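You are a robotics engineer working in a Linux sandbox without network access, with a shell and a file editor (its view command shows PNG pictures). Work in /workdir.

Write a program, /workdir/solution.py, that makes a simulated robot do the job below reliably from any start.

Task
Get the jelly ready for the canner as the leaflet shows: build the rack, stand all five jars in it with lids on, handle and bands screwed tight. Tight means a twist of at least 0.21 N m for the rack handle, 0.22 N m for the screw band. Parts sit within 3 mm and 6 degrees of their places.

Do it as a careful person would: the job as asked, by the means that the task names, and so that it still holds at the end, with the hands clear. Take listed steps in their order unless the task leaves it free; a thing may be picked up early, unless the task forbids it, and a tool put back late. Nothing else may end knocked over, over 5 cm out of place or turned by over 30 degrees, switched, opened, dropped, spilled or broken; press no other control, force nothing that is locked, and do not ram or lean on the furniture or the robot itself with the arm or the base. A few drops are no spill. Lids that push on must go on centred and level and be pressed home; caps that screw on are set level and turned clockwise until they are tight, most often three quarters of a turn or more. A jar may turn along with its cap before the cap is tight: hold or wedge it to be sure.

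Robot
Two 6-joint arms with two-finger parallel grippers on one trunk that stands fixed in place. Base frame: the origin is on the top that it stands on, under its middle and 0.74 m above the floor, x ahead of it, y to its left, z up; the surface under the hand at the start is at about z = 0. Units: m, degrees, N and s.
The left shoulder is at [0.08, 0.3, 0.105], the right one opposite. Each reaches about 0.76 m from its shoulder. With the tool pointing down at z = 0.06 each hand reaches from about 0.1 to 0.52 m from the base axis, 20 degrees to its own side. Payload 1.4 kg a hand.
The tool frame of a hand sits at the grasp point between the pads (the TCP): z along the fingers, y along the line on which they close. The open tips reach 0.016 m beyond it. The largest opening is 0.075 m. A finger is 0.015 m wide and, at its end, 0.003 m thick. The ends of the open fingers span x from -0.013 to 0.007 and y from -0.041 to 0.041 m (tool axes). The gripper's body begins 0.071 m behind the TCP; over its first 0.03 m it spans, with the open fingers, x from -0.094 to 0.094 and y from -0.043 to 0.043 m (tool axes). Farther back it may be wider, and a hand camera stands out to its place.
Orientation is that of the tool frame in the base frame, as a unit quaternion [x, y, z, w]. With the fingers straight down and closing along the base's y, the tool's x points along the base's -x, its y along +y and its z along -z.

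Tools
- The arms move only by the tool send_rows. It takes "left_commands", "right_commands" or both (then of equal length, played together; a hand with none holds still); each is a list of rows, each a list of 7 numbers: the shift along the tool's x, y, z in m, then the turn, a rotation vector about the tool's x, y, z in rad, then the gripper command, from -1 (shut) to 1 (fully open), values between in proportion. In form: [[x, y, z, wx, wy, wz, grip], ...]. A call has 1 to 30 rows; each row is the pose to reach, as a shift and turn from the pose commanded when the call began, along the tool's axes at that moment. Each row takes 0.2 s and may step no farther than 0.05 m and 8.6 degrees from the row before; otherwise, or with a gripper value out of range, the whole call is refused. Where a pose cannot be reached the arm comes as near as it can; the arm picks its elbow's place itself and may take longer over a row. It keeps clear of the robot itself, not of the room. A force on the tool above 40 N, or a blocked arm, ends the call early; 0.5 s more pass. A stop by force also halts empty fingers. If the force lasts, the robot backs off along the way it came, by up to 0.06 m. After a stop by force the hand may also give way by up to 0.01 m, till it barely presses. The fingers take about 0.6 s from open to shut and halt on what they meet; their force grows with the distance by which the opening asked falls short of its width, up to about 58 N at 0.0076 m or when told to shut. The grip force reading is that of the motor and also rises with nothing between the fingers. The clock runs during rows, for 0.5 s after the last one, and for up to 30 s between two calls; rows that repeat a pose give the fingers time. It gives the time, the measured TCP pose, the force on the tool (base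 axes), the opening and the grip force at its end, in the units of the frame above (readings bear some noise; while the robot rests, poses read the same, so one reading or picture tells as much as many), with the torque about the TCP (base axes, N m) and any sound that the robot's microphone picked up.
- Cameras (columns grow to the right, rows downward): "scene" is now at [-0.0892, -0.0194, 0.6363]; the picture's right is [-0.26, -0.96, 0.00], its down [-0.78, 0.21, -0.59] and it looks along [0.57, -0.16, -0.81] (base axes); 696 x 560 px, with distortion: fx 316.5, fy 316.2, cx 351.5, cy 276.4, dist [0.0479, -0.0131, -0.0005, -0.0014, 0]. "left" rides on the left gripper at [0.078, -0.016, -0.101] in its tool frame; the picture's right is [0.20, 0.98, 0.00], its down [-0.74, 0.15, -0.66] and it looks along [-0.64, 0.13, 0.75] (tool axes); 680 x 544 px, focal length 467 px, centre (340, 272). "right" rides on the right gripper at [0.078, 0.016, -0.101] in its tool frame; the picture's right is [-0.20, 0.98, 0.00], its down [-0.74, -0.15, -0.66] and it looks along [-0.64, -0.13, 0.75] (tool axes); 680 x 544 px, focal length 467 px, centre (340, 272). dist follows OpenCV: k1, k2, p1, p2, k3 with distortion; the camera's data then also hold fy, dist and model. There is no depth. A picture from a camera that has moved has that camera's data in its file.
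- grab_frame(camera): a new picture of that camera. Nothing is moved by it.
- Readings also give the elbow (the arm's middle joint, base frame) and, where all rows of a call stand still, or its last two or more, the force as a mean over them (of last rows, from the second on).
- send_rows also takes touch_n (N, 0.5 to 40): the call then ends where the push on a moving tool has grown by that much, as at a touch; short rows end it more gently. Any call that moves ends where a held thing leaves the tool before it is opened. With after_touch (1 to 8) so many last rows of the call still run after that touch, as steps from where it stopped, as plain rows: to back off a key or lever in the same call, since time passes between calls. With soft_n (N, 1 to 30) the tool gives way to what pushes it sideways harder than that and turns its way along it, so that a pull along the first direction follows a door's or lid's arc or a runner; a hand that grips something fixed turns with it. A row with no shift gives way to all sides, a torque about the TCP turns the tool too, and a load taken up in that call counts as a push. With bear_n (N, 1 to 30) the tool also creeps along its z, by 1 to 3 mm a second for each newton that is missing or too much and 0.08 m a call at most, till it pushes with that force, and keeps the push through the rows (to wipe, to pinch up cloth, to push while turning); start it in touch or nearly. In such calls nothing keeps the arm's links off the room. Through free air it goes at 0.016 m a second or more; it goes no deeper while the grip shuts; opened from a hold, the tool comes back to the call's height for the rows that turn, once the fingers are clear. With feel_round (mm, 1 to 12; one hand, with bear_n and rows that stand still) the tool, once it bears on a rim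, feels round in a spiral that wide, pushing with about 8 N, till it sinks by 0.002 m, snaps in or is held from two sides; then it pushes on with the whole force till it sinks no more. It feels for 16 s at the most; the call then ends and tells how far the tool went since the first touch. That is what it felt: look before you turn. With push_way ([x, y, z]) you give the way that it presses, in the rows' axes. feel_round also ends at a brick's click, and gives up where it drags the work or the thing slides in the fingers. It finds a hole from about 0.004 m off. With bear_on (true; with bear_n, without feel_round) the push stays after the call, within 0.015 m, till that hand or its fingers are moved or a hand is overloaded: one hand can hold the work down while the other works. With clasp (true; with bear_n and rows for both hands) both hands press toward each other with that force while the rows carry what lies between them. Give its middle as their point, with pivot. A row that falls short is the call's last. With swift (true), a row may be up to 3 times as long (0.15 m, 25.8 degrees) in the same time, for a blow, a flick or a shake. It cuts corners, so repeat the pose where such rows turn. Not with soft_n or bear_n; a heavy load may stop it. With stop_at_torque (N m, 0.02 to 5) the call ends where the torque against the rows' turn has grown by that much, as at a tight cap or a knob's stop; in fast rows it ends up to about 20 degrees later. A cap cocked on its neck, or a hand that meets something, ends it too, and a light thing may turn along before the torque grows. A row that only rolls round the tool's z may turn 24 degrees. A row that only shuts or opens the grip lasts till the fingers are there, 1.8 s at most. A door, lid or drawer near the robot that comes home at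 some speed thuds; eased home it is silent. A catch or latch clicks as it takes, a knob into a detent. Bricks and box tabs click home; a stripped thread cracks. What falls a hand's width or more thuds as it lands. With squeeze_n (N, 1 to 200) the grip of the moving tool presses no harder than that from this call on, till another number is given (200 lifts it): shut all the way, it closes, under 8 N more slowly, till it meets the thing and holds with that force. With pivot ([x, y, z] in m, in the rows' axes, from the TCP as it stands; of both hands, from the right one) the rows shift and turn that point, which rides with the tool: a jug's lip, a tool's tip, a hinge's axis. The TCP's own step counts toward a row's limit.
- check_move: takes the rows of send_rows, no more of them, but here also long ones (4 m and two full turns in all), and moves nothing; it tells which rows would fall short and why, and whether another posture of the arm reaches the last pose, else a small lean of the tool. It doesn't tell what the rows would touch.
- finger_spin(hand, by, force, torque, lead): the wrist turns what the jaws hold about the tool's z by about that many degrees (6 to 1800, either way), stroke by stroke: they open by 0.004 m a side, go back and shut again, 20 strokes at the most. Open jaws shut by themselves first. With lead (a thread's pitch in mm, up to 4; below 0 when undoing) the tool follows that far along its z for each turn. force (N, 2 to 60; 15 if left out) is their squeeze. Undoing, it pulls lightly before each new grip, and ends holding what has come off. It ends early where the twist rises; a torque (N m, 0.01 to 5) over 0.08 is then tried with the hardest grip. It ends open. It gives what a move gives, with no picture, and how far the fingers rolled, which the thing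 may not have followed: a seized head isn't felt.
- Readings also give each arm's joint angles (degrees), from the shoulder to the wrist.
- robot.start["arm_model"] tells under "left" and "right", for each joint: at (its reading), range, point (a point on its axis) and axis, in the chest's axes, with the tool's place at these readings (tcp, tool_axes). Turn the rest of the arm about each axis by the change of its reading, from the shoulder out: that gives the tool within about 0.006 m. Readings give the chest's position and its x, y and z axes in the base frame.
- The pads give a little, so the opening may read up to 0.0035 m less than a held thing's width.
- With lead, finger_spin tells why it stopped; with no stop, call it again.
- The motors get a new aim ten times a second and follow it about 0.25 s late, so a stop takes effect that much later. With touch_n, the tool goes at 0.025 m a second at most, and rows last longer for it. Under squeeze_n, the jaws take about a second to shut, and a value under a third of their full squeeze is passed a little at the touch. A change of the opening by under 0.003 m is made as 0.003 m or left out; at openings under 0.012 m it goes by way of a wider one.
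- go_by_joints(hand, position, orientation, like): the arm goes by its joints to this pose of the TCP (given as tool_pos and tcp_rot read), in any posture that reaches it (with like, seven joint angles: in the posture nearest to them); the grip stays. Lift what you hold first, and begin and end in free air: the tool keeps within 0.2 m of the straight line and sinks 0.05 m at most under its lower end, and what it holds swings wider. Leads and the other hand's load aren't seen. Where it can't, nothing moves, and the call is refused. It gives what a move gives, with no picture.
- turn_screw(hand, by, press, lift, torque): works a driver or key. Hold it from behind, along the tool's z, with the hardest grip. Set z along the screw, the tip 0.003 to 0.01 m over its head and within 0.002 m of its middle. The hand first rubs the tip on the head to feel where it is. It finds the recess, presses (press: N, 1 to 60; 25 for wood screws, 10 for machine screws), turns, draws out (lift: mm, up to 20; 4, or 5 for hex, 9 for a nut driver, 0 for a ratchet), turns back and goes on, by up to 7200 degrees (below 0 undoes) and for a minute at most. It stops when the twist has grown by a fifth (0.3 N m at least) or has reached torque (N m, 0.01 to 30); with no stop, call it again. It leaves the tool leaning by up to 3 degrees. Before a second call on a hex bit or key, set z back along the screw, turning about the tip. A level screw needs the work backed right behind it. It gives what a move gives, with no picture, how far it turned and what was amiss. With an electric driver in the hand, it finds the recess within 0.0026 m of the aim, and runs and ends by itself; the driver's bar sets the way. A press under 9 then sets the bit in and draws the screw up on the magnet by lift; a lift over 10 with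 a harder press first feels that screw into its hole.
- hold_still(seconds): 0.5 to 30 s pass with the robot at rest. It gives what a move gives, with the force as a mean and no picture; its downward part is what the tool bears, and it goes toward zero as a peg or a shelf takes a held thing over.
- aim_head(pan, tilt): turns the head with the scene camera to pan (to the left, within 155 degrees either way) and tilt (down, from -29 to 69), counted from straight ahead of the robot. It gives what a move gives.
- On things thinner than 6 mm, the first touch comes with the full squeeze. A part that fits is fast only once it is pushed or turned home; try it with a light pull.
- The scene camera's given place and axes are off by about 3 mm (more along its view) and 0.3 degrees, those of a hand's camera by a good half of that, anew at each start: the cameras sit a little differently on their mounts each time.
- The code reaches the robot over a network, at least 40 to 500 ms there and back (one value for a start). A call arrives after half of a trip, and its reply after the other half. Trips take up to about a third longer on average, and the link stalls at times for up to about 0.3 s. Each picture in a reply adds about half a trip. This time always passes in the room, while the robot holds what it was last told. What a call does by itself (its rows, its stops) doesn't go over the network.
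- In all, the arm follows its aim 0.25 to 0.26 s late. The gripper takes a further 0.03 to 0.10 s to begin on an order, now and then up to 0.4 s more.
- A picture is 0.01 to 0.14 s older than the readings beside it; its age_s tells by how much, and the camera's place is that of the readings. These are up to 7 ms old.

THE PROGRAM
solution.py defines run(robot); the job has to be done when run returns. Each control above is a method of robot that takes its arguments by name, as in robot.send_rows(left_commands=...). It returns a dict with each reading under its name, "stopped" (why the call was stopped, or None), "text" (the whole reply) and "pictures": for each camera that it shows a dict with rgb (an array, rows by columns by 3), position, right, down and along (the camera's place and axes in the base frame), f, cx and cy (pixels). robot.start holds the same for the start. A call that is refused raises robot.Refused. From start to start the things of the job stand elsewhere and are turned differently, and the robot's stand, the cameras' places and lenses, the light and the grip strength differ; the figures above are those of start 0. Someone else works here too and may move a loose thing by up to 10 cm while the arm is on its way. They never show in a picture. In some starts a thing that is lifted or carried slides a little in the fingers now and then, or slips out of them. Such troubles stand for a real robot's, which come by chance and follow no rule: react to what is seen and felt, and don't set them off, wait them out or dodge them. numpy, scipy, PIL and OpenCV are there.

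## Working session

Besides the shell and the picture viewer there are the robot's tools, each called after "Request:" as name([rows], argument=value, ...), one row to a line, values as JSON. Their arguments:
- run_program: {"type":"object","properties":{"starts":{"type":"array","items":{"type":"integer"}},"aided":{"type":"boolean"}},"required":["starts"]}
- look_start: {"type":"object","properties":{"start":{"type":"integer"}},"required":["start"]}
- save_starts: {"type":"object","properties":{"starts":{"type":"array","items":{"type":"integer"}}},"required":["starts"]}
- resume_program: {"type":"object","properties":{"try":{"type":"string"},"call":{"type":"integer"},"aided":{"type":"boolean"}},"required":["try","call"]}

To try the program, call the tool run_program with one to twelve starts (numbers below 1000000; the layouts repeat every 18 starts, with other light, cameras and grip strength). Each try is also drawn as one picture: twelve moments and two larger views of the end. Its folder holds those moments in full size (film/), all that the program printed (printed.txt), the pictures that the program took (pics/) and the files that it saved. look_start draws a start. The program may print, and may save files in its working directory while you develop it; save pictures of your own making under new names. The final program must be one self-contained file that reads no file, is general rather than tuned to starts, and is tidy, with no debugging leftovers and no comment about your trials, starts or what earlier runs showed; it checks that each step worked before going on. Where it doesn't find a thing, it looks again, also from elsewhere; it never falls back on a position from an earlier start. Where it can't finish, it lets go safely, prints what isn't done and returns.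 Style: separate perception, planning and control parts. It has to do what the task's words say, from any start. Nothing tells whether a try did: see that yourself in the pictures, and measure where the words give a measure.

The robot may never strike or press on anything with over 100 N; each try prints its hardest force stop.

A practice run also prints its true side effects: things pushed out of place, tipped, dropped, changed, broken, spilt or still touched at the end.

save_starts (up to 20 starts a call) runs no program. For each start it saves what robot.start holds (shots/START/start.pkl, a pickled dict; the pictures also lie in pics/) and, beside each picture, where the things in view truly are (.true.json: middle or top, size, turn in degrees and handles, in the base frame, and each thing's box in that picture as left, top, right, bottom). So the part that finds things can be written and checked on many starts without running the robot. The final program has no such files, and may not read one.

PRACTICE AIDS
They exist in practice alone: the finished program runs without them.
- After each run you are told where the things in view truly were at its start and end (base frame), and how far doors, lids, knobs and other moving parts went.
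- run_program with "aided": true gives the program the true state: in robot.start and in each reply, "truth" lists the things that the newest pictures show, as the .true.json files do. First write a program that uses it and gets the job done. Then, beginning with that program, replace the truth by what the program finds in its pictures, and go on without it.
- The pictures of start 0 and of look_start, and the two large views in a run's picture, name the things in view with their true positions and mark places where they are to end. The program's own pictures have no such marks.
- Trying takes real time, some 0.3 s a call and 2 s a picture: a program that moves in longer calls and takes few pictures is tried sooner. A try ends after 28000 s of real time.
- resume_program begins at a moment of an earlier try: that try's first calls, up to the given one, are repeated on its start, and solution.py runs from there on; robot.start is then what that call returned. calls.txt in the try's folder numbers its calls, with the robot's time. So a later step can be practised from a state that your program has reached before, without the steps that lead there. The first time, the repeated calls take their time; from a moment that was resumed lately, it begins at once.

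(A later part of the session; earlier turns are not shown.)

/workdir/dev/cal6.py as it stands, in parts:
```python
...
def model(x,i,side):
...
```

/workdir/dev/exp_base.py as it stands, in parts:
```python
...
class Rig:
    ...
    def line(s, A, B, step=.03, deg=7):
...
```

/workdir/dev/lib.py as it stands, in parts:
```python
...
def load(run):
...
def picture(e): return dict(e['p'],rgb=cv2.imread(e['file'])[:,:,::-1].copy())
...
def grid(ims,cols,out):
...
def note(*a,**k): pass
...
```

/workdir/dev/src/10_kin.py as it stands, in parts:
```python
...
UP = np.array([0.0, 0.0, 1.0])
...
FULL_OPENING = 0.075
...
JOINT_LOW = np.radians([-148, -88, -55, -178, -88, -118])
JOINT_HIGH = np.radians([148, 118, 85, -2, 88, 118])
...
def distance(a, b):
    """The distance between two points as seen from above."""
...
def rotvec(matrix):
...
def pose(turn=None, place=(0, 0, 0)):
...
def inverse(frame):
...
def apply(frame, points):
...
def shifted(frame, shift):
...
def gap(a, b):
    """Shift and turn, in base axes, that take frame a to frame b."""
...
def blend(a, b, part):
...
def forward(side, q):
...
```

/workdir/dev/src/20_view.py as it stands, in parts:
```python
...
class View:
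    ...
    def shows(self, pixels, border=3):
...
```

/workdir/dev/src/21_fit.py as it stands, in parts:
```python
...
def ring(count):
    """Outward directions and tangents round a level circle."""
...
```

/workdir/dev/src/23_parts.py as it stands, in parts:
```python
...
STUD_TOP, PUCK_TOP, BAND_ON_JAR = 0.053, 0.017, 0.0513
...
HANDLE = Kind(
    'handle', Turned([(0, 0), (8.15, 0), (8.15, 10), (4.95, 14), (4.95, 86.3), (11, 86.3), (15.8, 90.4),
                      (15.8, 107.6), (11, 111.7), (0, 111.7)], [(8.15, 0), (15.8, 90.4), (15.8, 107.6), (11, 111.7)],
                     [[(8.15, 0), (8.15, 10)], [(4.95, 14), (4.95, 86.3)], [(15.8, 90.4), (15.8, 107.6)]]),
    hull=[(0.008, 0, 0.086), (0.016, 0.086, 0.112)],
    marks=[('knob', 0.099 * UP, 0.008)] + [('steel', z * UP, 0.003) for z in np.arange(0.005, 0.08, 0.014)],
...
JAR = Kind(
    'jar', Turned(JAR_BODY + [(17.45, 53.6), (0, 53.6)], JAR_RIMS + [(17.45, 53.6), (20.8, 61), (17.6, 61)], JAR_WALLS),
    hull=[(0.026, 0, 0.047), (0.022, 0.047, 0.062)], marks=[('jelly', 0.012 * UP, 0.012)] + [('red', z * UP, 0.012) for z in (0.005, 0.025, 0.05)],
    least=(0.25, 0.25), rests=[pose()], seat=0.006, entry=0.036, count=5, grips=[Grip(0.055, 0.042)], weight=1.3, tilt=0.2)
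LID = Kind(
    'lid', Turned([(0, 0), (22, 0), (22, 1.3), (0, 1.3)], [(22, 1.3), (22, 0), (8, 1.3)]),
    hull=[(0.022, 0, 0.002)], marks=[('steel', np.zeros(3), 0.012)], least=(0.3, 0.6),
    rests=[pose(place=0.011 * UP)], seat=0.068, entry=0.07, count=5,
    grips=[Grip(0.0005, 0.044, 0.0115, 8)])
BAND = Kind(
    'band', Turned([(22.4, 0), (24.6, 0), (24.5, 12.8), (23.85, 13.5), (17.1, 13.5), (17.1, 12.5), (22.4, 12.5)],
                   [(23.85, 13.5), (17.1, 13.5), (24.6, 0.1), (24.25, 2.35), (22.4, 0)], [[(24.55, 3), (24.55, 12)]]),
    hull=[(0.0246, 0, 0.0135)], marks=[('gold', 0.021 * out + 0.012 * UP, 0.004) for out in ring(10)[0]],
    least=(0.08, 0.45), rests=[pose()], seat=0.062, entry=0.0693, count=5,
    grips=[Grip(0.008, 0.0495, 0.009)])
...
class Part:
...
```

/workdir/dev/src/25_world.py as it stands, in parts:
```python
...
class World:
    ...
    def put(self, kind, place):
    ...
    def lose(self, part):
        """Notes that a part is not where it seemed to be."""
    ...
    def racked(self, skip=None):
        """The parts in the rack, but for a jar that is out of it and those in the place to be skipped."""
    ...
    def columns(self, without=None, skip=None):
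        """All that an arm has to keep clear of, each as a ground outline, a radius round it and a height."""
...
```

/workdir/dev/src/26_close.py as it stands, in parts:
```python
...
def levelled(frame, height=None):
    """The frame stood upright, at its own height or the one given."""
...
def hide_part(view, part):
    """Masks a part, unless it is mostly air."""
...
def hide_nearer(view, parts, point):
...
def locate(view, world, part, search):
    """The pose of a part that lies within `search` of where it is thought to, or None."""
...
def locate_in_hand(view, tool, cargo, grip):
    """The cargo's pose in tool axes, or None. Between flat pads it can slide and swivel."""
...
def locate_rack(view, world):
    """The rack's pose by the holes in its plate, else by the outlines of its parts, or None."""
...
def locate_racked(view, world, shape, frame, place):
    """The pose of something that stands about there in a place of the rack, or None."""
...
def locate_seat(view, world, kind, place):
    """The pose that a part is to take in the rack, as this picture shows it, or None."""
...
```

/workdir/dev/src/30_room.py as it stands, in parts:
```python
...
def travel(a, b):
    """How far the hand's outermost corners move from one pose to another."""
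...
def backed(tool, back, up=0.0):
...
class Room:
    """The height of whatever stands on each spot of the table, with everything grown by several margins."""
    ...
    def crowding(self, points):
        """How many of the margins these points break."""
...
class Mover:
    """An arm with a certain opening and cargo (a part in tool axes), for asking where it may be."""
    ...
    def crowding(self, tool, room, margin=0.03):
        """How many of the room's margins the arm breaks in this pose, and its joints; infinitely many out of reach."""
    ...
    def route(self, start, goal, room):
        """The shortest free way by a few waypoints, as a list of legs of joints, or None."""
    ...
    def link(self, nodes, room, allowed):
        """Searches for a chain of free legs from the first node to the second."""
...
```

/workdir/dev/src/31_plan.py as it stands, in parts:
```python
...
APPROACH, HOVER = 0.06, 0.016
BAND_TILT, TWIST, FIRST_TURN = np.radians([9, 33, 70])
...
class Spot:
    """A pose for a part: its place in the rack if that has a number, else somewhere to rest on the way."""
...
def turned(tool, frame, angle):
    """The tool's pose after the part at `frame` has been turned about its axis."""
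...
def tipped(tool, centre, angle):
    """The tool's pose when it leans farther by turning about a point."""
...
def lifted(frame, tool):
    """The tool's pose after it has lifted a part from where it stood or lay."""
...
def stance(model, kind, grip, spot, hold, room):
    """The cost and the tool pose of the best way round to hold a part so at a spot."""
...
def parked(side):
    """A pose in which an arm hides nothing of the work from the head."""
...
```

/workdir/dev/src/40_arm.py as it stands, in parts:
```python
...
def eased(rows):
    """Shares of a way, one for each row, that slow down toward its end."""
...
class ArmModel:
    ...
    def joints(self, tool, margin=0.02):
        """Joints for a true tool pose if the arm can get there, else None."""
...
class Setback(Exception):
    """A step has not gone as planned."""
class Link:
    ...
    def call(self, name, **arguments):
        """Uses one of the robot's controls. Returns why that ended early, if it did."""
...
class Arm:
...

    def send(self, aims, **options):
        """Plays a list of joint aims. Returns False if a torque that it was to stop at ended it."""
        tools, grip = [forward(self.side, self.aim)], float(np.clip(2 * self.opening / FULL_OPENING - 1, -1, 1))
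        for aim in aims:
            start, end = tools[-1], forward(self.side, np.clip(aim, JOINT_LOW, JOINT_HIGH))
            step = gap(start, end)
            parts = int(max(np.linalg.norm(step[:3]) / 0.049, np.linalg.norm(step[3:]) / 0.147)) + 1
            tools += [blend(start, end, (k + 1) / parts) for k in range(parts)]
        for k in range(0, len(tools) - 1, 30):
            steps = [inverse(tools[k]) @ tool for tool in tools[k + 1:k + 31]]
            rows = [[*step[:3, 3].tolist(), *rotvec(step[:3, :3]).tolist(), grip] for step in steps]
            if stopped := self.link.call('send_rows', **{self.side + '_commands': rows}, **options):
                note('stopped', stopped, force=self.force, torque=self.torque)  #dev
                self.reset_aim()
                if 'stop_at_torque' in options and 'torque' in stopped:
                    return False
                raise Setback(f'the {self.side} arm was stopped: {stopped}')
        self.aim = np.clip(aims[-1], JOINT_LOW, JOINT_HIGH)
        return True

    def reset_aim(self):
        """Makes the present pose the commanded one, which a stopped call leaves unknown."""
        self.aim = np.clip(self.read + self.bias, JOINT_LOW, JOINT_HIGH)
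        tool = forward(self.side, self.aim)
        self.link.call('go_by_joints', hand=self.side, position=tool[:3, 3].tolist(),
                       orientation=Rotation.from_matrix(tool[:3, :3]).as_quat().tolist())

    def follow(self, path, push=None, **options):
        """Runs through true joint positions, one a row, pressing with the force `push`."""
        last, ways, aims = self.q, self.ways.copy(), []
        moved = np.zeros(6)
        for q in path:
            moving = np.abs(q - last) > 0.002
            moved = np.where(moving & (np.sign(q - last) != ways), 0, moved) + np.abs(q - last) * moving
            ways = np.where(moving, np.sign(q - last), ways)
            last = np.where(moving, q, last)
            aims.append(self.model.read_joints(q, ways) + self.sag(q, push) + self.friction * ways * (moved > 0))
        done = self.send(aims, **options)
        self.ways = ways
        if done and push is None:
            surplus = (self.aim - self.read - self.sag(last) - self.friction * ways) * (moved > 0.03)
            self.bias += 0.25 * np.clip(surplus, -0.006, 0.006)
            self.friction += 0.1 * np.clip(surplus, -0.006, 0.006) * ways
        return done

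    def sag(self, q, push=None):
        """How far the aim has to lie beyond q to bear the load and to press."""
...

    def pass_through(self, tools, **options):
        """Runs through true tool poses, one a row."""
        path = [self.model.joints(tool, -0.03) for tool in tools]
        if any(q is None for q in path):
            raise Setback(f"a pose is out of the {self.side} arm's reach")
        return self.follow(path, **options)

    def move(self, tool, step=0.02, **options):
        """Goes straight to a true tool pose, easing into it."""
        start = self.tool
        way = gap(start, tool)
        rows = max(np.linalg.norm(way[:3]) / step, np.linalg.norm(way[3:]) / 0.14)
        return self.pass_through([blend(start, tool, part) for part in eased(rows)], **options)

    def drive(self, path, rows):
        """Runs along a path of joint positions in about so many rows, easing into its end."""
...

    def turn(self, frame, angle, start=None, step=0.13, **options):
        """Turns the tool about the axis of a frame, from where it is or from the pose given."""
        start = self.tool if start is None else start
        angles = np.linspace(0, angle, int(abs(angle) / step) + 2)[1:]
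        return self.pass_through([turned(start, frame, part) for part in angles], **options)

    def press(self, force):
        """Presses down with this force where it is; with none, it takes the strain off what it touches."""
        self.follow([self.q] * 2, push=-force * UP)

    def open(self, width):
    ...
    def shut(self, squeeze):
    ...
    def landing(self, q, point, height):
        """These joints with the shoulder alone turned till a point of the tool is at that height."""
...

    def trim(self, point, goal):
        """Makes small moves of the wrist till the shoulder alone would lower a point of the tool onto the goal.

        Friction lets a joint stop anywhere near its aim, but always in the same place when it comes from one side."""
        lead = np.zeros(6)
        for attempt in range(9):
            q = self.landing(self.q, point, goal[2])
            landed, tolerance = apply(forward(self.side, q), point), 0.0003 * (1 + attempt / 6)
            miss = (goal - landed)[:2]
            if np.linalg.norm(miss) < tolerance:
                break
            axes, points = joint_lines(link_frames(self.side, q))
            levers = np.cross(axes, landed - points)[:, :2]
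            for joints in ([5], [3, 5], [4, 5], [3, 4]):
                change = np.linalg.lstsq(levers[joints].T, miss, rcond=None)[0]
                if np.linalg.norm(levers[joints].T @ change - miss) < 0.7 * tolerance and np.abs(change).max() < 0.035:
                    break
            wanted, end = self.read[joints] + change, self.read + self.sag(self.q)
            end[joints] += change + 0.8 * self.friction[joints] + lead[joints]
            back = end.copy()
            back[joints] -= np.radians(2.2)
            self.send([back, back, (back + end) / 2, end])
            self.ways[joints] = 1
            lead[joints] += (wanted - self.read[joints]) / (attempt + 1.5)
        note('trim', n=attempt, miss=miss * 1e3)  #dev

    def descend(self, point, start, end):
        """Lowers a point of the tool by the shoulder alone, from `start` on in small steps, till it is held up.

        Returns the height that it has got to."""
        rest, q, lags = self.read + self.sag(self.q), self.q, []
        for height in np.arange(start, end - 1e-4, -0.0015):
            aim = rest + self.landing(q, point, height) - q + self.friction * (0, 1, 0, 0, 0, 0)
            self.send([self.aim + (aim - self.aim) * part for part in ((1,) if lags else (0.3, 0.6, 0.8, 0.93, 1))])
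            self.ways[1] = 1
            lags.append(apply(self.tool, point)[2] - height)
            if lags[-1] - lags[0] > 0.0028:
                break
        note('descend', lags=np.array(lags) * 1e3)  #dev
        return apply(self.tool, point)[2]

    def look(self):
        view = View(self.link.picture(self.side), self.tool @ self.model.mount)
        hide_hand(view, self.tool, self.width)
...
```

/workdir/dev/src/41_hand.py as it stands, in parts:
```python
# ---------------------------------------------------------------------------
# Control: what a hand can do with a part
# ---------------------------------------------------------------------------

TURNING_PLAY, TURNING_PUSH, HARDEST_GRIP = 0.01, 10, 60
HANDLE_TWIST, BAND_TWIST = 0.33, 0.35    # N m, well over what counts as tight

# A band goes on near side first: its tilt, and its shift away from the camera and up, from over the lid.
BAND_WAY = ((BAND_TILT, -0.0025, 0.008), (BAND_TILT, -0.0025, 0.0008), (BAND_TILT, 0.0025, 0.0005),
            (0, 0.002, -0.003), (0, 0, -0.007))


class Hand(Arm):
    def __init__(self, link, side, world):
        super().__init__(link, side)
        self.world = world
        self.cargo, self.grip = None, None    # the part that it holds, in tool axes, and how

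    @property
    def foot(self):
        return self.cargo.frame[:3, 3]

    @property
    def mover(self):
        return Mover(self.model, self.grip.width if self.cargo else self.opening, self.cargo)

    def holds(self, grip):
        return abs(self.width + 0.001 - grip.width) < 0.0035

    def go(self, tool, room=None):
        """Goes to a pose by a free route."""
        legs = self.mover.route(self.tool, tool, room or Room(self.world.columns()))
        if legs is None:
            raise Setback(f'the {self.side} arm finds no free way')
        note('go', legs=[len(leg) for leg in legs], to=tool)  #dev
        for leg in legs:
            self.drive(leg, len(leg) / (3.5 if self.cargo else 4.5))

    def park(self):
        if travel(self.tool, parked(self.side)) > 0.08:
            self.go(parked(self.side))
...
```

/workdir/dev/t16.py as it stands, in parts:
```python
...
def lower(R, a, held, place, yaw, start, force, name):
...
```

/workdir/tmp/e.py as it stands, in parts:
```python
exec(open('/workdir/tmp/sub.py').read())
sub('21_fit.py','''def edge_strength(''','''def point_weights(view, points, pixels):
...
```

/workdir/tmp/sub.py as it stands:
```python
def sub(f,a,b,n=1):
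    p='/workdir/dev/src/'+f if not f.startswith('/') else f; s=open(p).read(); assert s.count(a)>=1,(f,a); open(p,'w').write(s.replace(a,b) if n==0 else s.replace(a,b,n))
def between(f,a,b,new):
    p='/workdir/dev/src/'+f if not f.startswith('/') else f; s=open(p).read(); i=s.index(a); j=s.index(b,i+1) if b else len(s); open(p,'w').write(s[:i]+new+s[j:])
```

```bash
cd /workdir; for r in 037_start1 037_start2 037_start5; do echo == $r; awk '/SEATED divider/{f=1} /HOP jar/{f=0} f' runs/$r/notes.txt | grep -E "SEATED|stroke|TURNING|turned on|TIGHT" | sed -e 's/  */ /g' | cut -c1-170 | head -24; done
```

```text
== 037_start1
 273 #164 p35 SEATED divider place=0 off=(0.1 0.0 0.2|0.1 0.3 -0.2) T[div -1,+0 z32 y-90 t0] T[pla -7,+0 z0 y-161 t0]
 459 #251 p51 turned on foot=[0.1 -0.6 -4.5] T[han -9,-1 z51 y148 t0]
 463 #255 p52 SEATED handle place=0 off=(-0.3 0.3 2.1|-0.2 -0.1 -0.0) T[han -8,+0 z51 y148 t0] T[pla -8,+0 z0 y-161 t0]
 463 #255 p52 TURNING left deg=130.00 q=[-24.4 12.7 -5.8 -14.5 -18.6 -67.5]
 483 #263 p53 stroke deg=81.65 z=48.27 force=[-0.40 -0.90 -0.10] torque=[0.15 -0.28 0.06] T[han -8,-2 z50 y66 t0] T[pla -8,-2 z0 y-161 t0]
 500 #271 p54 stroke deg=102.48 z=48.90 force=[0.70 -0.20 0.40] torque=[0.04 -0.12 0.01] T[han -8,-2 z50 y-36 t0] T[pla -8,-2 z0 y-161 t0]
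 516 #279 p55 stroke deg=80.71 z=48.56 force=[-1.30 -0.80 0.20] torque=[0.14 -0.19 -0.01] T[han -9,-2 z50 y-117 t0] T[pla -9,-2 z0 y-161 t0]
 532 #287 p56 stroke deg=82.37 z=48.13 force=[-1.30 0.00 0.00] torque=[0.07 -0.16 -0.01] T[han -9,-2 z49 y160 t0] T[pla -9,-2 z0 y-161 t0]
 550 #295 p57 stroke deg=100.93 z=48.05 force=[-1.10 -0.80 -0.50] torque=[0.05 -0.18 0.00] T[han -9,-2 z49 y60 t0] T[pla -9,-2 z0 y-161 t0]
 567 #303 p58 stroke deg=83.58 z=47.56 force=[-0.90 1.00 0.30] torque=[0.15 -0.17 0.01] T[han -9,-2 z49 y-24 t0] T[pla -9,-2 z0 y-160 t0]
 584 #311 p59 stroke deg=106.35 z=47.28 force=[0.20 -0.20 -0.90] torque=[0.02 -0.21 0.05] T[han -9,-1 z48 y-130 t0] T[pla -9,-1 z0 y-160 t0]
 603 #319 p60 stroke deg=125.04 z=47.17 force=[-0.30 -1.10 0.50] torque=[0.01 -0.15 0.01] T[han -9,-2 z48 y106 t0] T[pla -9,-2 z0 y-160 t0]
 624 #327 p61 stroke deg=130.20 z=46.35 force=[-6.0 0.3 5.7] torque=[-0.08 -0.53 0.05] T[han -9,-1 z48 y-24 t0] T[pla -9,-1 z0 y-160 t0]
 642 #335 p62 stroke deg=91.71 z=45.97 force=[-0.80 0.20 -0.90] torque=[0.10 -0.18 0.00] T[han -9,-2 z47 y-116 t0] T[pla -9,-2 z0 y-160 t0]
 658 #343 p63 stroke deg=80.62 z=45.74 force=[-0.90 0.00 0.30] torque=[0.17 -0.22 0.03] T[han -9,-1 z47 y164 t0] T[pla -9,-1 z0 y-160 t0]
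 675 #351 p64 stroke deg=83.27 z=45.32 force=[-0.30 -0.50 0.10] torque=[0.12 -0.21 0.06] T[han -9,-2 z47 y80 t0] T[pla -9,-2 z0 y-160 t0]
 686 #359 p65 stroke deg=2.44 z=44.88 force=[-0.70 -0.80 -0.60] torque=[0.20 0.22 0.02] T[han -9,-1 z47 y77 t0] T[pla -9,-1 z0 y-160 t0]
 690 #362 p65 HANDLE TIGHT total=1148.90
 690 #363 p66 SEATED divider place=0 off=(0.7 0.0 -0.0|0.1 0.2 -0.1) T[div -1,-2 z32 y-89 t0] T[pla -7,-2 z0 y-160 t0]
== 037_start2
 214 #121 p31 SEATED divider place=0 off=(-0.4 0.4 1.3|-0.1 -0.1 0.2) T[div +8,+6 z32 y-74 t0] T[pla +2,+4 z0 y-2 t0]
 253 #146 p36 turned on foot=[0.9 -6.0 -1.5] T[han +1,-1 z52 y-94 t3]
 276 #164 p39 turned on foot=[-0.5 1.5 -3.9] T[han +1,+2 z51 y-95 t0]
 282 #168 p40 SEATED handle place=0 off=(1.0 -0.8 1.6|0.3 -0.3 -0.0) T[han -0,+3 z51 y-95 t0] T[pla -0,+3 z0 y-2 t0]
 282 #168 p40 TURNING right deg=130.00 q=[28.2 9.7 -2.1 -15.4 -18.4 -66.4]
 306 #177 p41 stroke deg=129.84 z=48.97 force=[-1.6 -2.8 7.0] torque=[-0.05 0.13 0.05] T[han +1,-1 z50 y135 t0] T[pla +1,-1 z0 y-2 t0]
 326 #185 p42 stroke deg=129.60 z=48.41 force=[-3.0 -3.9 6.7] torque=[0.04 -0.06 0.15] T[han +1,-1 z50 y6 t0] T[pla +1,-1 z0 y-2 t0]
 345 #193 p43 stroke deg=129.78 z=47.82 force=[-2.8 -5.2 6.7] torque=[0.02 0.10 0.07] T[han +2,-1 z49 y-123 t0] T[pla +2,-1 z0 y-2 t0]
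 367 #202 p44 stroke deg=129.82 z=47.34 force=[-2.5 -3.7 7.5] torque=[0.15 0.06 0.08] T[han +1,-1 z49 y107 t0] T[pla +1,-1 z0 y-2 t0]
 387 #210 p45 stroke deg=123.80 z=47.08 force=[-0.20 -0.30 -0.80] torque=[0.23 -0.17 0.02] T[han +1,+0 z48 y-18 t0] T[pla +1,+0 z0 y-2 t0]
 407 #218 p46 stroke deg=104.29 z=46.55 force=[-0.90 -0.70 -1.00] torque=[0.27 -0.13 0.00] T[han +2,+0 z48 y-122 t0] T[pla +2,+0 z0 y-2 t0]
 424 #226 p47 stroke deg=102.23 z=46.27 force=[-0.10 -0.10 -0.20] torque=[0.27 -0.11 0.03] T[han +2,-0 z48 y136 t0] T[pla +2,-0 z0 y-2 t0]
 443 #234 p48 stroke deg=129.74 z=46.07 force=[-1.4 -2.3 7.7] torque=[-0.04 0.16 0.02] T[han +1,+0 z47 y6 t0] T[pla +1,+0 z0 y-2 t0]
 464 #242 p49 stroke deg=129.80 z=45.86 force=[0.4 -3.6 6.5] torque=[0.00 0.16 0.04] T[han +2,-0 z47 y-124 t0] T[pla +2,-0 z0 y-2 t0]
 481 #250 p50 stroke deg=78.87 z=45.07 force=[-0.9 -2.1 0.2] torque=[0.20 -0.03 0.01] T[han +1,-0 z47 y157 t0] T[pla +1,-0 z0 y-2 t0]
 500 #258 p51 stroke deg=123.69 z=45.04 force=[-1.20 -1.50 -0.30] torque=[0.23 -0.21 0.03] T[han +1,-0 z46 y34 t0] T[pla +1,-0 z0 y-2 t0]
 517 #266 p52 stroke deg=69.64 z=44.71 force=[-1.40 -1.00 -0.50] torque=[0.09 -0.03 0.01] T[han +2,+0 z46 y-35 t0] T[pla +2,+0 z0 y-1 t0]
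 528 #275 p53 stroke deg=0.96 z=44.19 force=[-2.1 -0.9 -1.6] torque=[0.03 0.08 0.04] T[han -1,-2 z46 y-36 t0] T[pla -1,-2 z0 y0 t0]
 533 #278 p53 HANDLE TIGHT total=1381.13
 533 #279 p54 SEATED divider place=0 off=(0.3 0.1 0.9|-0.1 -0.1 1.1) T[div +8,+2 z32 y-72 t0] T[pla +2,+0 z0 y0 t0]
== 037_start5
 223 #126 p34 SEATED divider place=0 off=(-0.4 -0.1 -0.2|-0.1 0.2 -0.2) T[div +6,+5 z32 y-85 t0] T[pla +0,+4 z0 y-84 t0]
 337 #187 p43 turned on foot=[0.2 0.3 -3.2] T[han -1,+5 z51 y-104 t0]
 341 #191 p44 SEATED handle place=0 off=(0.8 0.1 1.8|0.2 0.5 0.0) T[han -1,+4 z51 y-104 t0] T[pla -1,+4 z0 y-84 t0]
 341 #191 p44 TURNING left deg=140.00 q=[-28.0 9.6 -2.1 -14.2 -18.9 -70.1]
 365 #199 p45 stroke deg=139.75 z=49.17 force=[-1.9 -0.8 8.4] torque=[-0.05 -0.16 0.08] T[han -1,+3 z50 y116 t0] T[pla -2,+3 z0 y-84 t0]
 386 #207 p46 stroke deg=139.63 z=48.84 force=[-1.6 -0.6 8.0] torque=[0.10 -0.05 0.08] T[han -2,+3 z50 y-23 t0] T[pla -2,+3 z0 y-84 t0]
 405 #215 p47 stroke deg=139.77 z=48.35 force=[-1.2 -0.8 7.7] torque=[-0.09 -0.14 0.08] T[han -2,+3 z49 y-162 t0] T[pla -2,+3 z0 y-84 t0]
 424 #223 p48 stroke deg=112.30 z=47.92 force=[-2.2 -0.2 -0.5] torque=[0.06 -0.36 0.06] T[han -2,+3 z49 y85 t0] T[pla -2,+3 z0 y-84 t0]
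 444 #231 p49 stroke deg=139.66 z=47.30 force=[-5.0 0.2 7.0] torque=[0.04 -0.25 0.06] T[han -2,+3 z48 y-54 t0] T[pla -2,+3 z0 y-84 t0]
 462 #239 p50 stroke deg=108.10 z=46.92 force=[-1.50 0.10 -0.50] torque=[0.08 -0.26 -0.03] T[han -1,+3 z48 y-162 t0] T[pla -1,+3 z0 y-84 t0]
 480 #247 p51 stroke deg=139.76 z=46.61 force=[-3.4 -0.3 7.3] torque=[0.10 0.06 0.04] T[han -2,+2 z48 y58 t0] T[pla -2,+2 z0 y-84 t0]
 499 #255 p52 stroke deg=140.06 z=46.30 force=[-2.2 -1.1 8.5] torque=[0.12 -0.17 0.07] T[han -2,+3 z47 y-82 t0] T[pla -2,+3 z0 y-84 t0]
 520 #263 p53 stroke deg=139.59 z=45.66 force=[-1.7 -2.0 7.7] torque=[0.13 0.17 0.07] T[han -2,+2 z47 y138 t0] T[pla -2,+2 z0 y-84 t0]
 539 #271 p54 stroke deg=139.87 z=45.14 force=[-3.1 -0.7 7.2] torque=[0.02 -0.27 0.05] T[han -1,+4 z46 y-1 t0] T[pla -1,+4 z0 y-84 t0]
 561 #279 p55 stroke deg=137.51 z=44.65 force=[-4.5 0.9 6.7] torque=[-0.05 -0.32 0.43] T[han +3,+4 z46 y-131 t0] T[pla +3,+4 z0 y-165 t0]
 580 #287 p56 stroke deg=83.49 z=44.92 force=[-0.70 0.30 -1.70] torque=[0.04 -0.01 0.00] T[han +5,+4 z46 y152 t0] T[pla +5,+4 z0 y120 t0]
 591 #295 p57 stroke deg=7.44 z=44.99 force=[0.20 -0.40 -1.10] torque=[-0.01 -0.01 -0.04] T[han -2,+5 z46 y147 t0] T[pla -2,+5 z0 y115 t0]
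 595 #298 p57 HANDLE TIGHT total=1559.50
 595 #299 p58 SEATED divider place=0 off=None T[div +4,+4 z32 y113 t0] T[pla +9,+7 z0 y115 t0]
```

```bash
cd /workdir; cat > tmp/d2.py <<'E'
exec(open('/workdir/dev/lib.py').read())
ims=[]
for run,ps in (('037_start1',(120,102,153)),('037_start2',(153,163,190))):
    log,P=load(run)
    for p in ps:
        e=P[p]; ims.append(cv2.resize(picture(e)['rgb'],None,fx=.62,fy=.62,interpolation=cv2.INTER_AREA))
grid(ims,3,'o')
E
python3 tmp/d2.py
```

```text
(no output)
```

View /workdir/tmp/o.png

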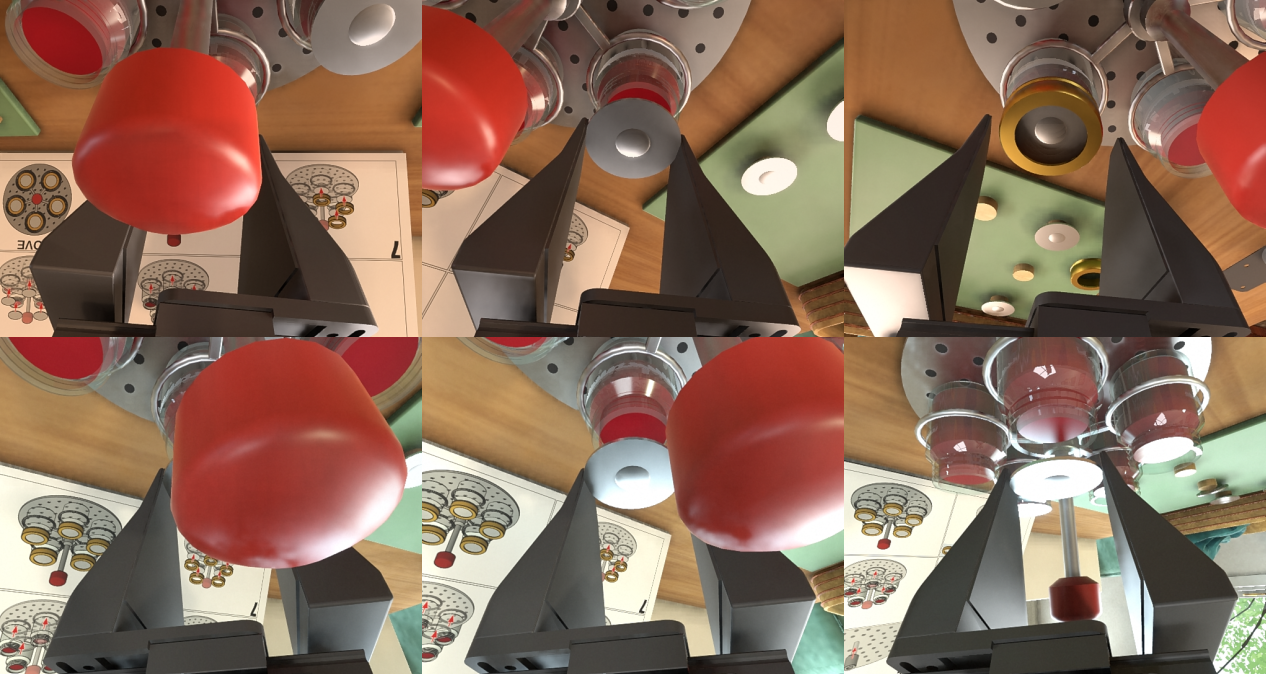

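```bash
cd /workdir; cp -r dev/src dev/src_037; cat > tmp/e1.py <<'E'
exec(open('/workdir/tmp/sub.py').read())
f='40_arm.py'
between(f,'    def send(self','    def reset_aim','''    def send(self, aims, **options):
        """Plays a list of joint aims."""
        tools, grip = [forward(self.side, self.aim)], float(np.clip(2 * self.opening / FULL_OPENING - 1, -1, 1))
        for aim in aims:
            start, end = tools[-1], forward(self.side, np.clip(aim, JOINT_LOW, JOINT_HIGH))
            step = gap(start, end)
            parts = int(max(np.linalg.norm(step[:3]) / 0.049, np.linalg.norm(step[3:]) / 0.147)) + 1
            tools += [blend(start, end, (k + 1) / parts) for k in range(parts)]
        for k in range(0, len(tools) - 1, 30):
            steps = [inverse(tools[k]) @ tool for tool in tools[k + 1:k + 31]]
            rows = [[*step[:3, 3].tolist(), *rotvec(step[:3, :3]).tolist(), grip] for step in steps]
            if stopped := self.link.call('send_rows', **{self.side + '_commands': rows}, **options):
                note('stopped', stopped, force=self.force, torque=self.torque, at=self.tool)  #dev
                for arm in self.link.arms:
                    arm.reset_aim()
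                raise Setback(f'the {self.side} arm was stopped: {stopped}')
        self.aim = np.clip(aims[-1], JOINT_LOW, JOINT_HIGH)

''')
sub(f,'''"""Makes the present pose the commanded one, which a stopped call leaves unknown."""''','''"""Makes the present pose the commanded one, which a stopped call leaves unknown for both arms."""''')
sub(f,'def follow(self, path, push=None, **options):','def follow(self, path, push=None):')
sub(f,'''        done = self.send(aims, **options)
        self.ways = ways
        if done and push is None:''','''        self.send(aims)
        self.ways = ways
        if push is None:''')
sub(f,'''ways
        return done
''','''ways
''')
sub(f,'def pass_through(self, tools, **options):','def pass_through(self, tools, push=None):')
sub(f,'        return self.follow(path, **options)','        self.follow(path, push)')
sub(f,'def move(self, tool, step=0.02, **options):','def move(self, tool, step=0.02):')
sub(f,'        return self.pass_through([blend(start, tool, part) for part in eased(rows)], **options)','        self.pass_through([blend(start, tool, part) for part in eased(rows)])')
between(f,'    def turn(self','    def press','''    def turn(self, frame, angle, start=None, push=None):
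        """Turns the tool about the axis of a frame, from where it is or from the pose given."""
        start = self.tool if start is None else start
        angles = np.linspace(0, angle, int(abs(angle) / 0.13) + 2)[1:]
        self.pass_through([turned(start, frame, part) for part in angles], push)

''')
between(f,'    def trim(self','        lead = np.zeros(6)','''    def trim(self, point, goal, slack):
        """Makes small moves of the wrist till the shoulder alone would lower a point of the tool onto the goal.

        Friction lets a joint stop anywhere near its aim, but always in the same place if it comes from one side."""
''')
sub(f,'0.0003 * (1 + attempt / 6)','slack + 0.00005 * attempt')
between(f,'    def descend(self','    def look(self','''    def lower(self, point, height, **options):
        """Slowly lowers a point of the tool toward a height, by the shoulder alone. Returns how low it has got.

        The joints are so soft that a centimetre too far presses with a few newtons only."""
        q = self.q
        end = self.read + self.sag(q) + self.landing(q, point, height) - q + self.friction * (0, 1, 0, 0, 0, 0)
        rows = int(abs(apply(self.tool, point)[2] - height) / 0.002) + 2
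        self.send(np.linspace(self.aim, end, rows)[1:], **options)
        self.ways[1] = 1
        return apply(self.tool, point)[2]

    def twist_about(self, frame):
        """The torque on the hand about a frame's axis."""
        return (self.torque + np.cross(self.tool[:3, 3] - frame[:3, 3], self.force)) @ frame[:3, 2]

''')
open('/workdir/dev/src/41_hand.py','w').write('''# ---------------------------------------------------------------------------
# Control: what a hand can do with a part
# ---------------------------------------------------------------------------

HARDEST_GRIP = 60

# A band goes on near side first: its tilt, and its shift away from the camera and up, from over the lid.
BAND_WAY = ((BAND_TILT, -0.0025, 0.008), (BAND_TILT, -0.0025, 0.0008), (BAND_TILT, 0.0025, 0.0005),
            (0, 0.002, -0.003), (0, 0, -0.007))


class Hand(Arm):
    def __init__(self, link, side, world):
        super().__init__(link, side)
        self.world = world
        self.cargo, self.grip = None, None    # the part that it holds, in tool axes, and how

    @property
    def foot(self):
        return self.cargo.frame[:3, 3]

    @property
    def carried(self):
        return self.tool @ self.cargo.frame

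    @property
    def mover(self):
        return Mover(self.model, self.grip.width if self.cargo else self.opening, self.cargo)

    def holds(self, grip):
        return abs(self.width + 0.001 - grip.width) < 0.0035

    # Getting about

    def go(self, tool, room=None):
        """Goes to a pose by a free route."""
        legs = self.mover.route(self.tool, tool, room or Room(self.world.columns()))
        if legs is None:
            raise Setback(f'the {self.side} arm finds no free way')
        note('go', legs=[len(leg) for leg in legs], to=tool)  #dev
        for leg in legs:
            self.drive(leg, len(leg) / (3.5 if self.cargo else 4.5))
            if np.abs(self.q - leg[-1]).max() > 0.04:
                note('ASTRAY', by=np.degrees(self.q - leg[-1]))  #dev
                self.reset_aim()
                self.drive([self.q, leg[-1]], 2)

    def park(self):
        if travel(self.tool, parked(self.side)) > 0.08:
            self.go(parked(self.side))

    def retreat(self, far=0.035):
        """Draws the fingers back along their length, as far as the arm can."""
        for tool in (backed(self.tool, far * share) for share in (1, 0.7, 0.4)):
            if self.model.joints(tool, 0) is not None:
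                return self.move(tool)

    # Taking up and setting down

    def close_on(self, part, grip, tool, squeeze):
        """Goes the last of the way and grips. Returns the part's pose in tool axes."""
        for _ in range(2):
            self.move(tool, 0.01)
            if np.linalg.norm(gap(self.tool, tool)[:3]) < 0.002:
                break
        before = self.tool  #dev
        self.shut(squeeze)
        note('shut', width=self.width * 1e3, miss=gap(tool, before), moved=gap(before, self.tool))  #dev
        if not self.holds(grip):
            raise Setback(f'the fingers missed the {part.kind.name}')
        held = inverse(self.tool) @ part.frame
        return shifted(held, -apply(held, grip.height * UP) * (0, 1, 0))

    def take(self, part, grip, tool, backs=(APPROACH, APPROACH / 2)):
        """Comes up to a part, looking at it from these distances, and grips it."""
        self.opening = grip.opening
        self.go(backed(tool, backs[0]))
        for count in range(5):
            before, seen = part.frame, locate(self.look(), self.world, part, 0.008 if count else 0.02)
            if seen is None:
                self.world.lose(part)
                raise Setback(f'the {part.kind.name} is not where it was')
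            part.frame, part.sure, tool = seen, True, seen @ inverse(before) @ tool
            if seen[:3, 2] @ before[:3, 2] < 0.85 or part.kind is LID and seen[2, 3] < before[2, 3] - 0.006:
                raise Setback(f'the {part.kind.name} lies otherwise than it seemed to')
            if count >= len(backs) - 1 and distance(*(apply(f, grip.height * UP) for f in (before, seen))) < 0.004:
                break
            room = Room(self.world.columns(part))
            if part in self.world.loose and self.mover.crowding(backed(tool, 0, 0.004), room)[0] > 1:
                better = stance(self.model, part.kind, grip, Spot(seen), inverse(seen) @ tool, room)[1]
                tool = tool if better is None else better
            self.go(backed(tool, backs[min(count + 1, len(backs) - 1)]))
        self.cargo, self.grip = Part(part.kind, self.close_on(part, grip, tool, grip.squeeze)), grip
        self.load = part.kind.weight
        self.world.take(part)

    def lift(self):
        """Raises the cargo from where it stood or lay, and clear of the stud or the rings if that was in the rack."""
        if self.world.in_rack(self.carried[:3, 3]):
            self.move(backed(self.tool, 0, max(self.cargo.kind.entry + HOVER - self.carried[2, 3], 0.01)), 0.008)
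        else:
            self.move(lifted(self.carried, self.tool), 0.012)

    def see_cargo(self):
        """Looks how the cargo sits in the fingers. Returns the view with the cargo masked, or None if that's hidden."""
        view = self.look()
        if not self.holds(self.grip):
            raise Setback(f'the {self.cargo.kind.name} has slipped')
        hide_nearer(view, [part for part in self.world.racked() if part.kind is HANDLE], self.carried[:3, 3])
        if (held := locate_in_hand(view, self.tool, self.cargo, self.grip)) is None:
            return None
        self.cargo.frame = held
        hide_part(view, Part(self.cargo.kind, self.carried))
        return view

    def over(self, frame, height):
        """The tool's pose from which the shoulder alone would lower the cargo by this height into that pose."""
        q = self.model.joints(frame @ inverse(self.cargo.frame), 0)
        if q is None:
            raise Setback(f'the place for the {self.cargo.kind.name} is out of reach')
        return forward(self.side, self.landing(q, self.foot, frame[2, 3] + height))

    def facing(self, spot, room):
        """The pose that the cargo is to take at a spot: that way round which suits the arm."""
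        tool = stance(self.model, self.cargo.kind, self.grip, spot, inverse(self.cargo.frame), room)[1]
        if tool is None:
            raise Setback(f'no room to put the {self.cargo.kind.name} down')
        return tool @ self.cargo.frame

    def let_go(self):
        self.cargo, self.load = None, 0.0
        self.press(0)
        self.open(self.grip.opening)
        self.retreat()

    def set_down(self, spot):
        """Brings the cargo to a resting spot and lowers it till it stands."""
        kind, frame = self.cargo.kind, self.facing(spot, Room(self.world.columns()))
        self.go(self.over(frame, 0.025))
        self.see_cargo()
        self.move(self.over(frame, HOVER))
        self.lower(self.foot, frame[2, 3] - 0.008)
        note('set down', at=self.carried, truth=(kind, frame))  #dev
        self.world.loose.append(Part(kind, frame, sure=True))
        self.let_go()

    def abandon(self):
        """Lowers the cargo onto whatever is below it and lets go."""
        with suppress(Setback):
            self.lower(self.foot, -0.005, touch_n=6)
        self.let_go()

    # Putting into the rack

    def aim_at(self, place, spin):
        """Hovers with the cargo till it and its place show in line. Returns the pose in which it is to enter."""
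        world, kind = self.world, self.cargo.kind
        rise, hover = pose(place=(kind.entry - kind.seat) * UP), HOVER + 0.006 * (kind is BAND)
        entry = world.rack @ world.seat(kind, place) @ rise @ spin
        for count in range(5):
            tool = self.over(entry, hover)
            if travel(self.tool, tool) > 0.03:
                self.go(tool)
            else:
                self.move(tool)
            if (view := self.see_cargo()) is None or (seat := locate_seat(view, world, kind, place)) is None:
                hover += 0.005
                continue
            entry = levelled(seat @ rise) @ spin
            miss = gap(forward(self.side, self.landing(self.q, self.foot, entry[2, 3])) @ self.cargo.frame, entry)
            note('aim', miss=miss)  #dev
            if count > 2 or np.linalg.norm(miss[:3]) < 0.0025 and np.linalg.norm(miss[3:]) < 0.03:
                return entry
        raise Setback(f"the {kind.name} or its place doesn't show")

    def feel_down(self, entry, depth):
        """Lowers the cargo through its entry pose, by that depth at most. Returns how far it has gone in."""
        self.trim(self.foot, entry[:3, 3], self.cargo.kind.slack)
        sunk = entry[2, 3] - self.lower(self.foot, entry[2, 3] - depth)
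        note('lowered', sunk=1e3 * sunk, off=1e3 * (self.carried - entry)[:2, 3], truth=(self.cargo.kind, entry))  #dev
        return sunk

    def slide_in(self, entry):
        """Lowers the cargo onto the stud or into its ring. Returns whether it went all the way."""
        depth = self.cargo.kind.entry - self.cargo.kind.seat
        if self.feel_down(entry, 0.01) < 0.005:
            return False
        self.move(shifted(entry, -depth * UP) @ inverse(self.cargo.frame), 0.006)
        self.press(3)
        note('slid', above=1e3 * (self.carried[2, 3] - entry[2, 3] + depth))  #dev
        if self.carried[2, 3] < entry[2, 3] - depth + 0.0035:
            return True
        self.move(backed(entry @ inverse(self.cargo.frame), 0, 0.005), 0.006)
        return False

    def lay_on(self, entry):
        """Lowers the lid till it, or a fingertip beside it, is on the jar's rim. Returns whether that is so."""
        return self.feel_down(entry, 0.006) > -0.004

    def start_on(self, entry):
        """Sets the handle on the stud and gives it a first turn. Returns whether it stands on the thread."""
        self.feel_down(entry, 0.009)
        self.turn(entry, -FIRST_TURN, push=-5 * UP)
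        self.press(1)
        rack = None if (view := self.see_cargo()) is None else locate_rack(view, self.world)
        stud = entry[:3, 3] if rack is None else apply(rack, STUD_TOP * UP)
        note('turned on', foot=(self.carried[:3, 3] - stud) * 1e3, truth=(HANDLE, entry))  #dev
        if distance(self.carried[:3, 3], stud) < 0.002:
            return True
        self.turn(entry, FIRST_TURN + 0.1, push=0 * UP)
        return False

    def tilt_on(self, entry):
        """Works the band over its lid. Returns whether it has sunk onto the jar's thread."""
        level = entry @ inverse(self.cargo.frame)
        away = np.cross(level[:3, 1], UP)
        keys = [shifted(tipped(level, entry[:3, 3], tilt), out * away + up * UP) for tilt, out, up in BAND_WAY]
        self.move(keys[0], 0.01)
        for start, end in zip(keys, keys[1:]):
            self.pass_through([blend(start, end, part) for part in (0.25, 0.5, 0.75, 1)])
        note('tilted on', foot=1e3 * (self.carried - entry)[:3, 3], truth=(BAND, entry))  #dev
        return self.carried[2, 3] < entry[2, 3] - 0.0045

    def put_in(self, place, room):
        """Brings the cargo to its place in the rack and lets go once it sits there."""
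        world, kind = self.world, self.cargo.kind
        seat = world.rack @ world.seat(kind, place)
        spin = inverse(seat) @ self.facing(Spot(seat, place), room)
        enter = {HANDLE: self.start_on, LID: self.lay_on, BAND: self.tilt_on}.get(kind, self.slide_in)
        for _ in range(4):
            if enter(self.aim_at(place, spin)):
                world.put(kind, place)
                return self.let_go()
            self.move(forward(self.side, self.landing(self.q, self.foot, self.carried[2, 3] + 0.012)), 0.006)
        raise Setback(f"the {kind.name} doesn't go into its place")

    # Screwing

    def sight(self, part, place):
        """Looks where a part in the rack stands now. Returns whether it shows."""
        if (seen := locate_racked(self.look(), self.world, part.kind.shape, part.frame, place)) is not None:
            part.frame = pose(part.frame[:3, :3], seen[:3, 3])
        return seen is not None

    def stroke(self, part, hold, halts, push):
        """Grips a part in the rack and turns it clockwise, halting at these angles to feel the twist.

        Lets go and returns True as soon as that has been high twice; else it turns back for the next stroke."""
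        grip, made, high = part.kind.grips[0], 0, 0
        self.close_on(part, grip, part.frame @ hold, HARDEST_GRIP)
        start = self.tool
        for angle in halts:
            self.turn(part.frame, made - angle, turned(start, part.frame, -made), -push * UP)
            made, high = angle, (high + 1) * (self.twist_about(part.frame) > HANDLE_TWIST)
            note('stroke', deg=np.degrees(made), z=part.frame[2, 3] * 1e3, twist=self.twist_about(part.frame), force=self.force, truth=(part.kind, part.frame), truth2=('plate', part.frame))  #dev
            if high == 2:
                break
        self.press(0)
        self.open(grip.width + TURNING_PLAY)
        if high < 2:
            self.turn(part.frame, made, backed(turned(part.frame @ hold, part.frame, -made), 0.008))
        return high == 2


def wring(twister, holder):
    """Turns the band of a jar that both hands hold till both feel it tight. Returns whether they did."""
    for _ in range(14):
        start, jar = twister.tool, twister.carried
        idle = np.array([hand.twist_about(jar) for hand in (twister, holder)])
        for angle in np.linspace(0, TWIST, 12)[1:]:
            twister.pass_through([turned(start, jar, -angle)], 0 * UP)
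            felt = np.abs([hand.twist_about(jar) for hand in (twister, holder)] - idle)
            note('wring', deg=np.degrees(angle), felt=felt, idle=idle, force=np.r_[twister.force, holder.force], w=1e3 * np.array([twister.width, holder.width]), truth=(BAND, jar), truth2=(JAR, jar))  #dev
            if felt.min() > BAND_TWIST:
                twister.press(0)
                return True
        twister.press(0)
        twister.open(twister.grip.width + TURNING_PLAY)
        twister.move(start)
        twister.shut(HARDEST_GRIP)
    return False


''')
sub('41_hand.py','HARDEST_GRIP = 60\n','HARDEST_GRIP = 60\nHANDLE_TWIST, BAND_TWIST = 0.3, 0.35    # N m as felt, well over what counts as tight\n')
E
python3 tmp/e1.py
```

```text
(no output)
```

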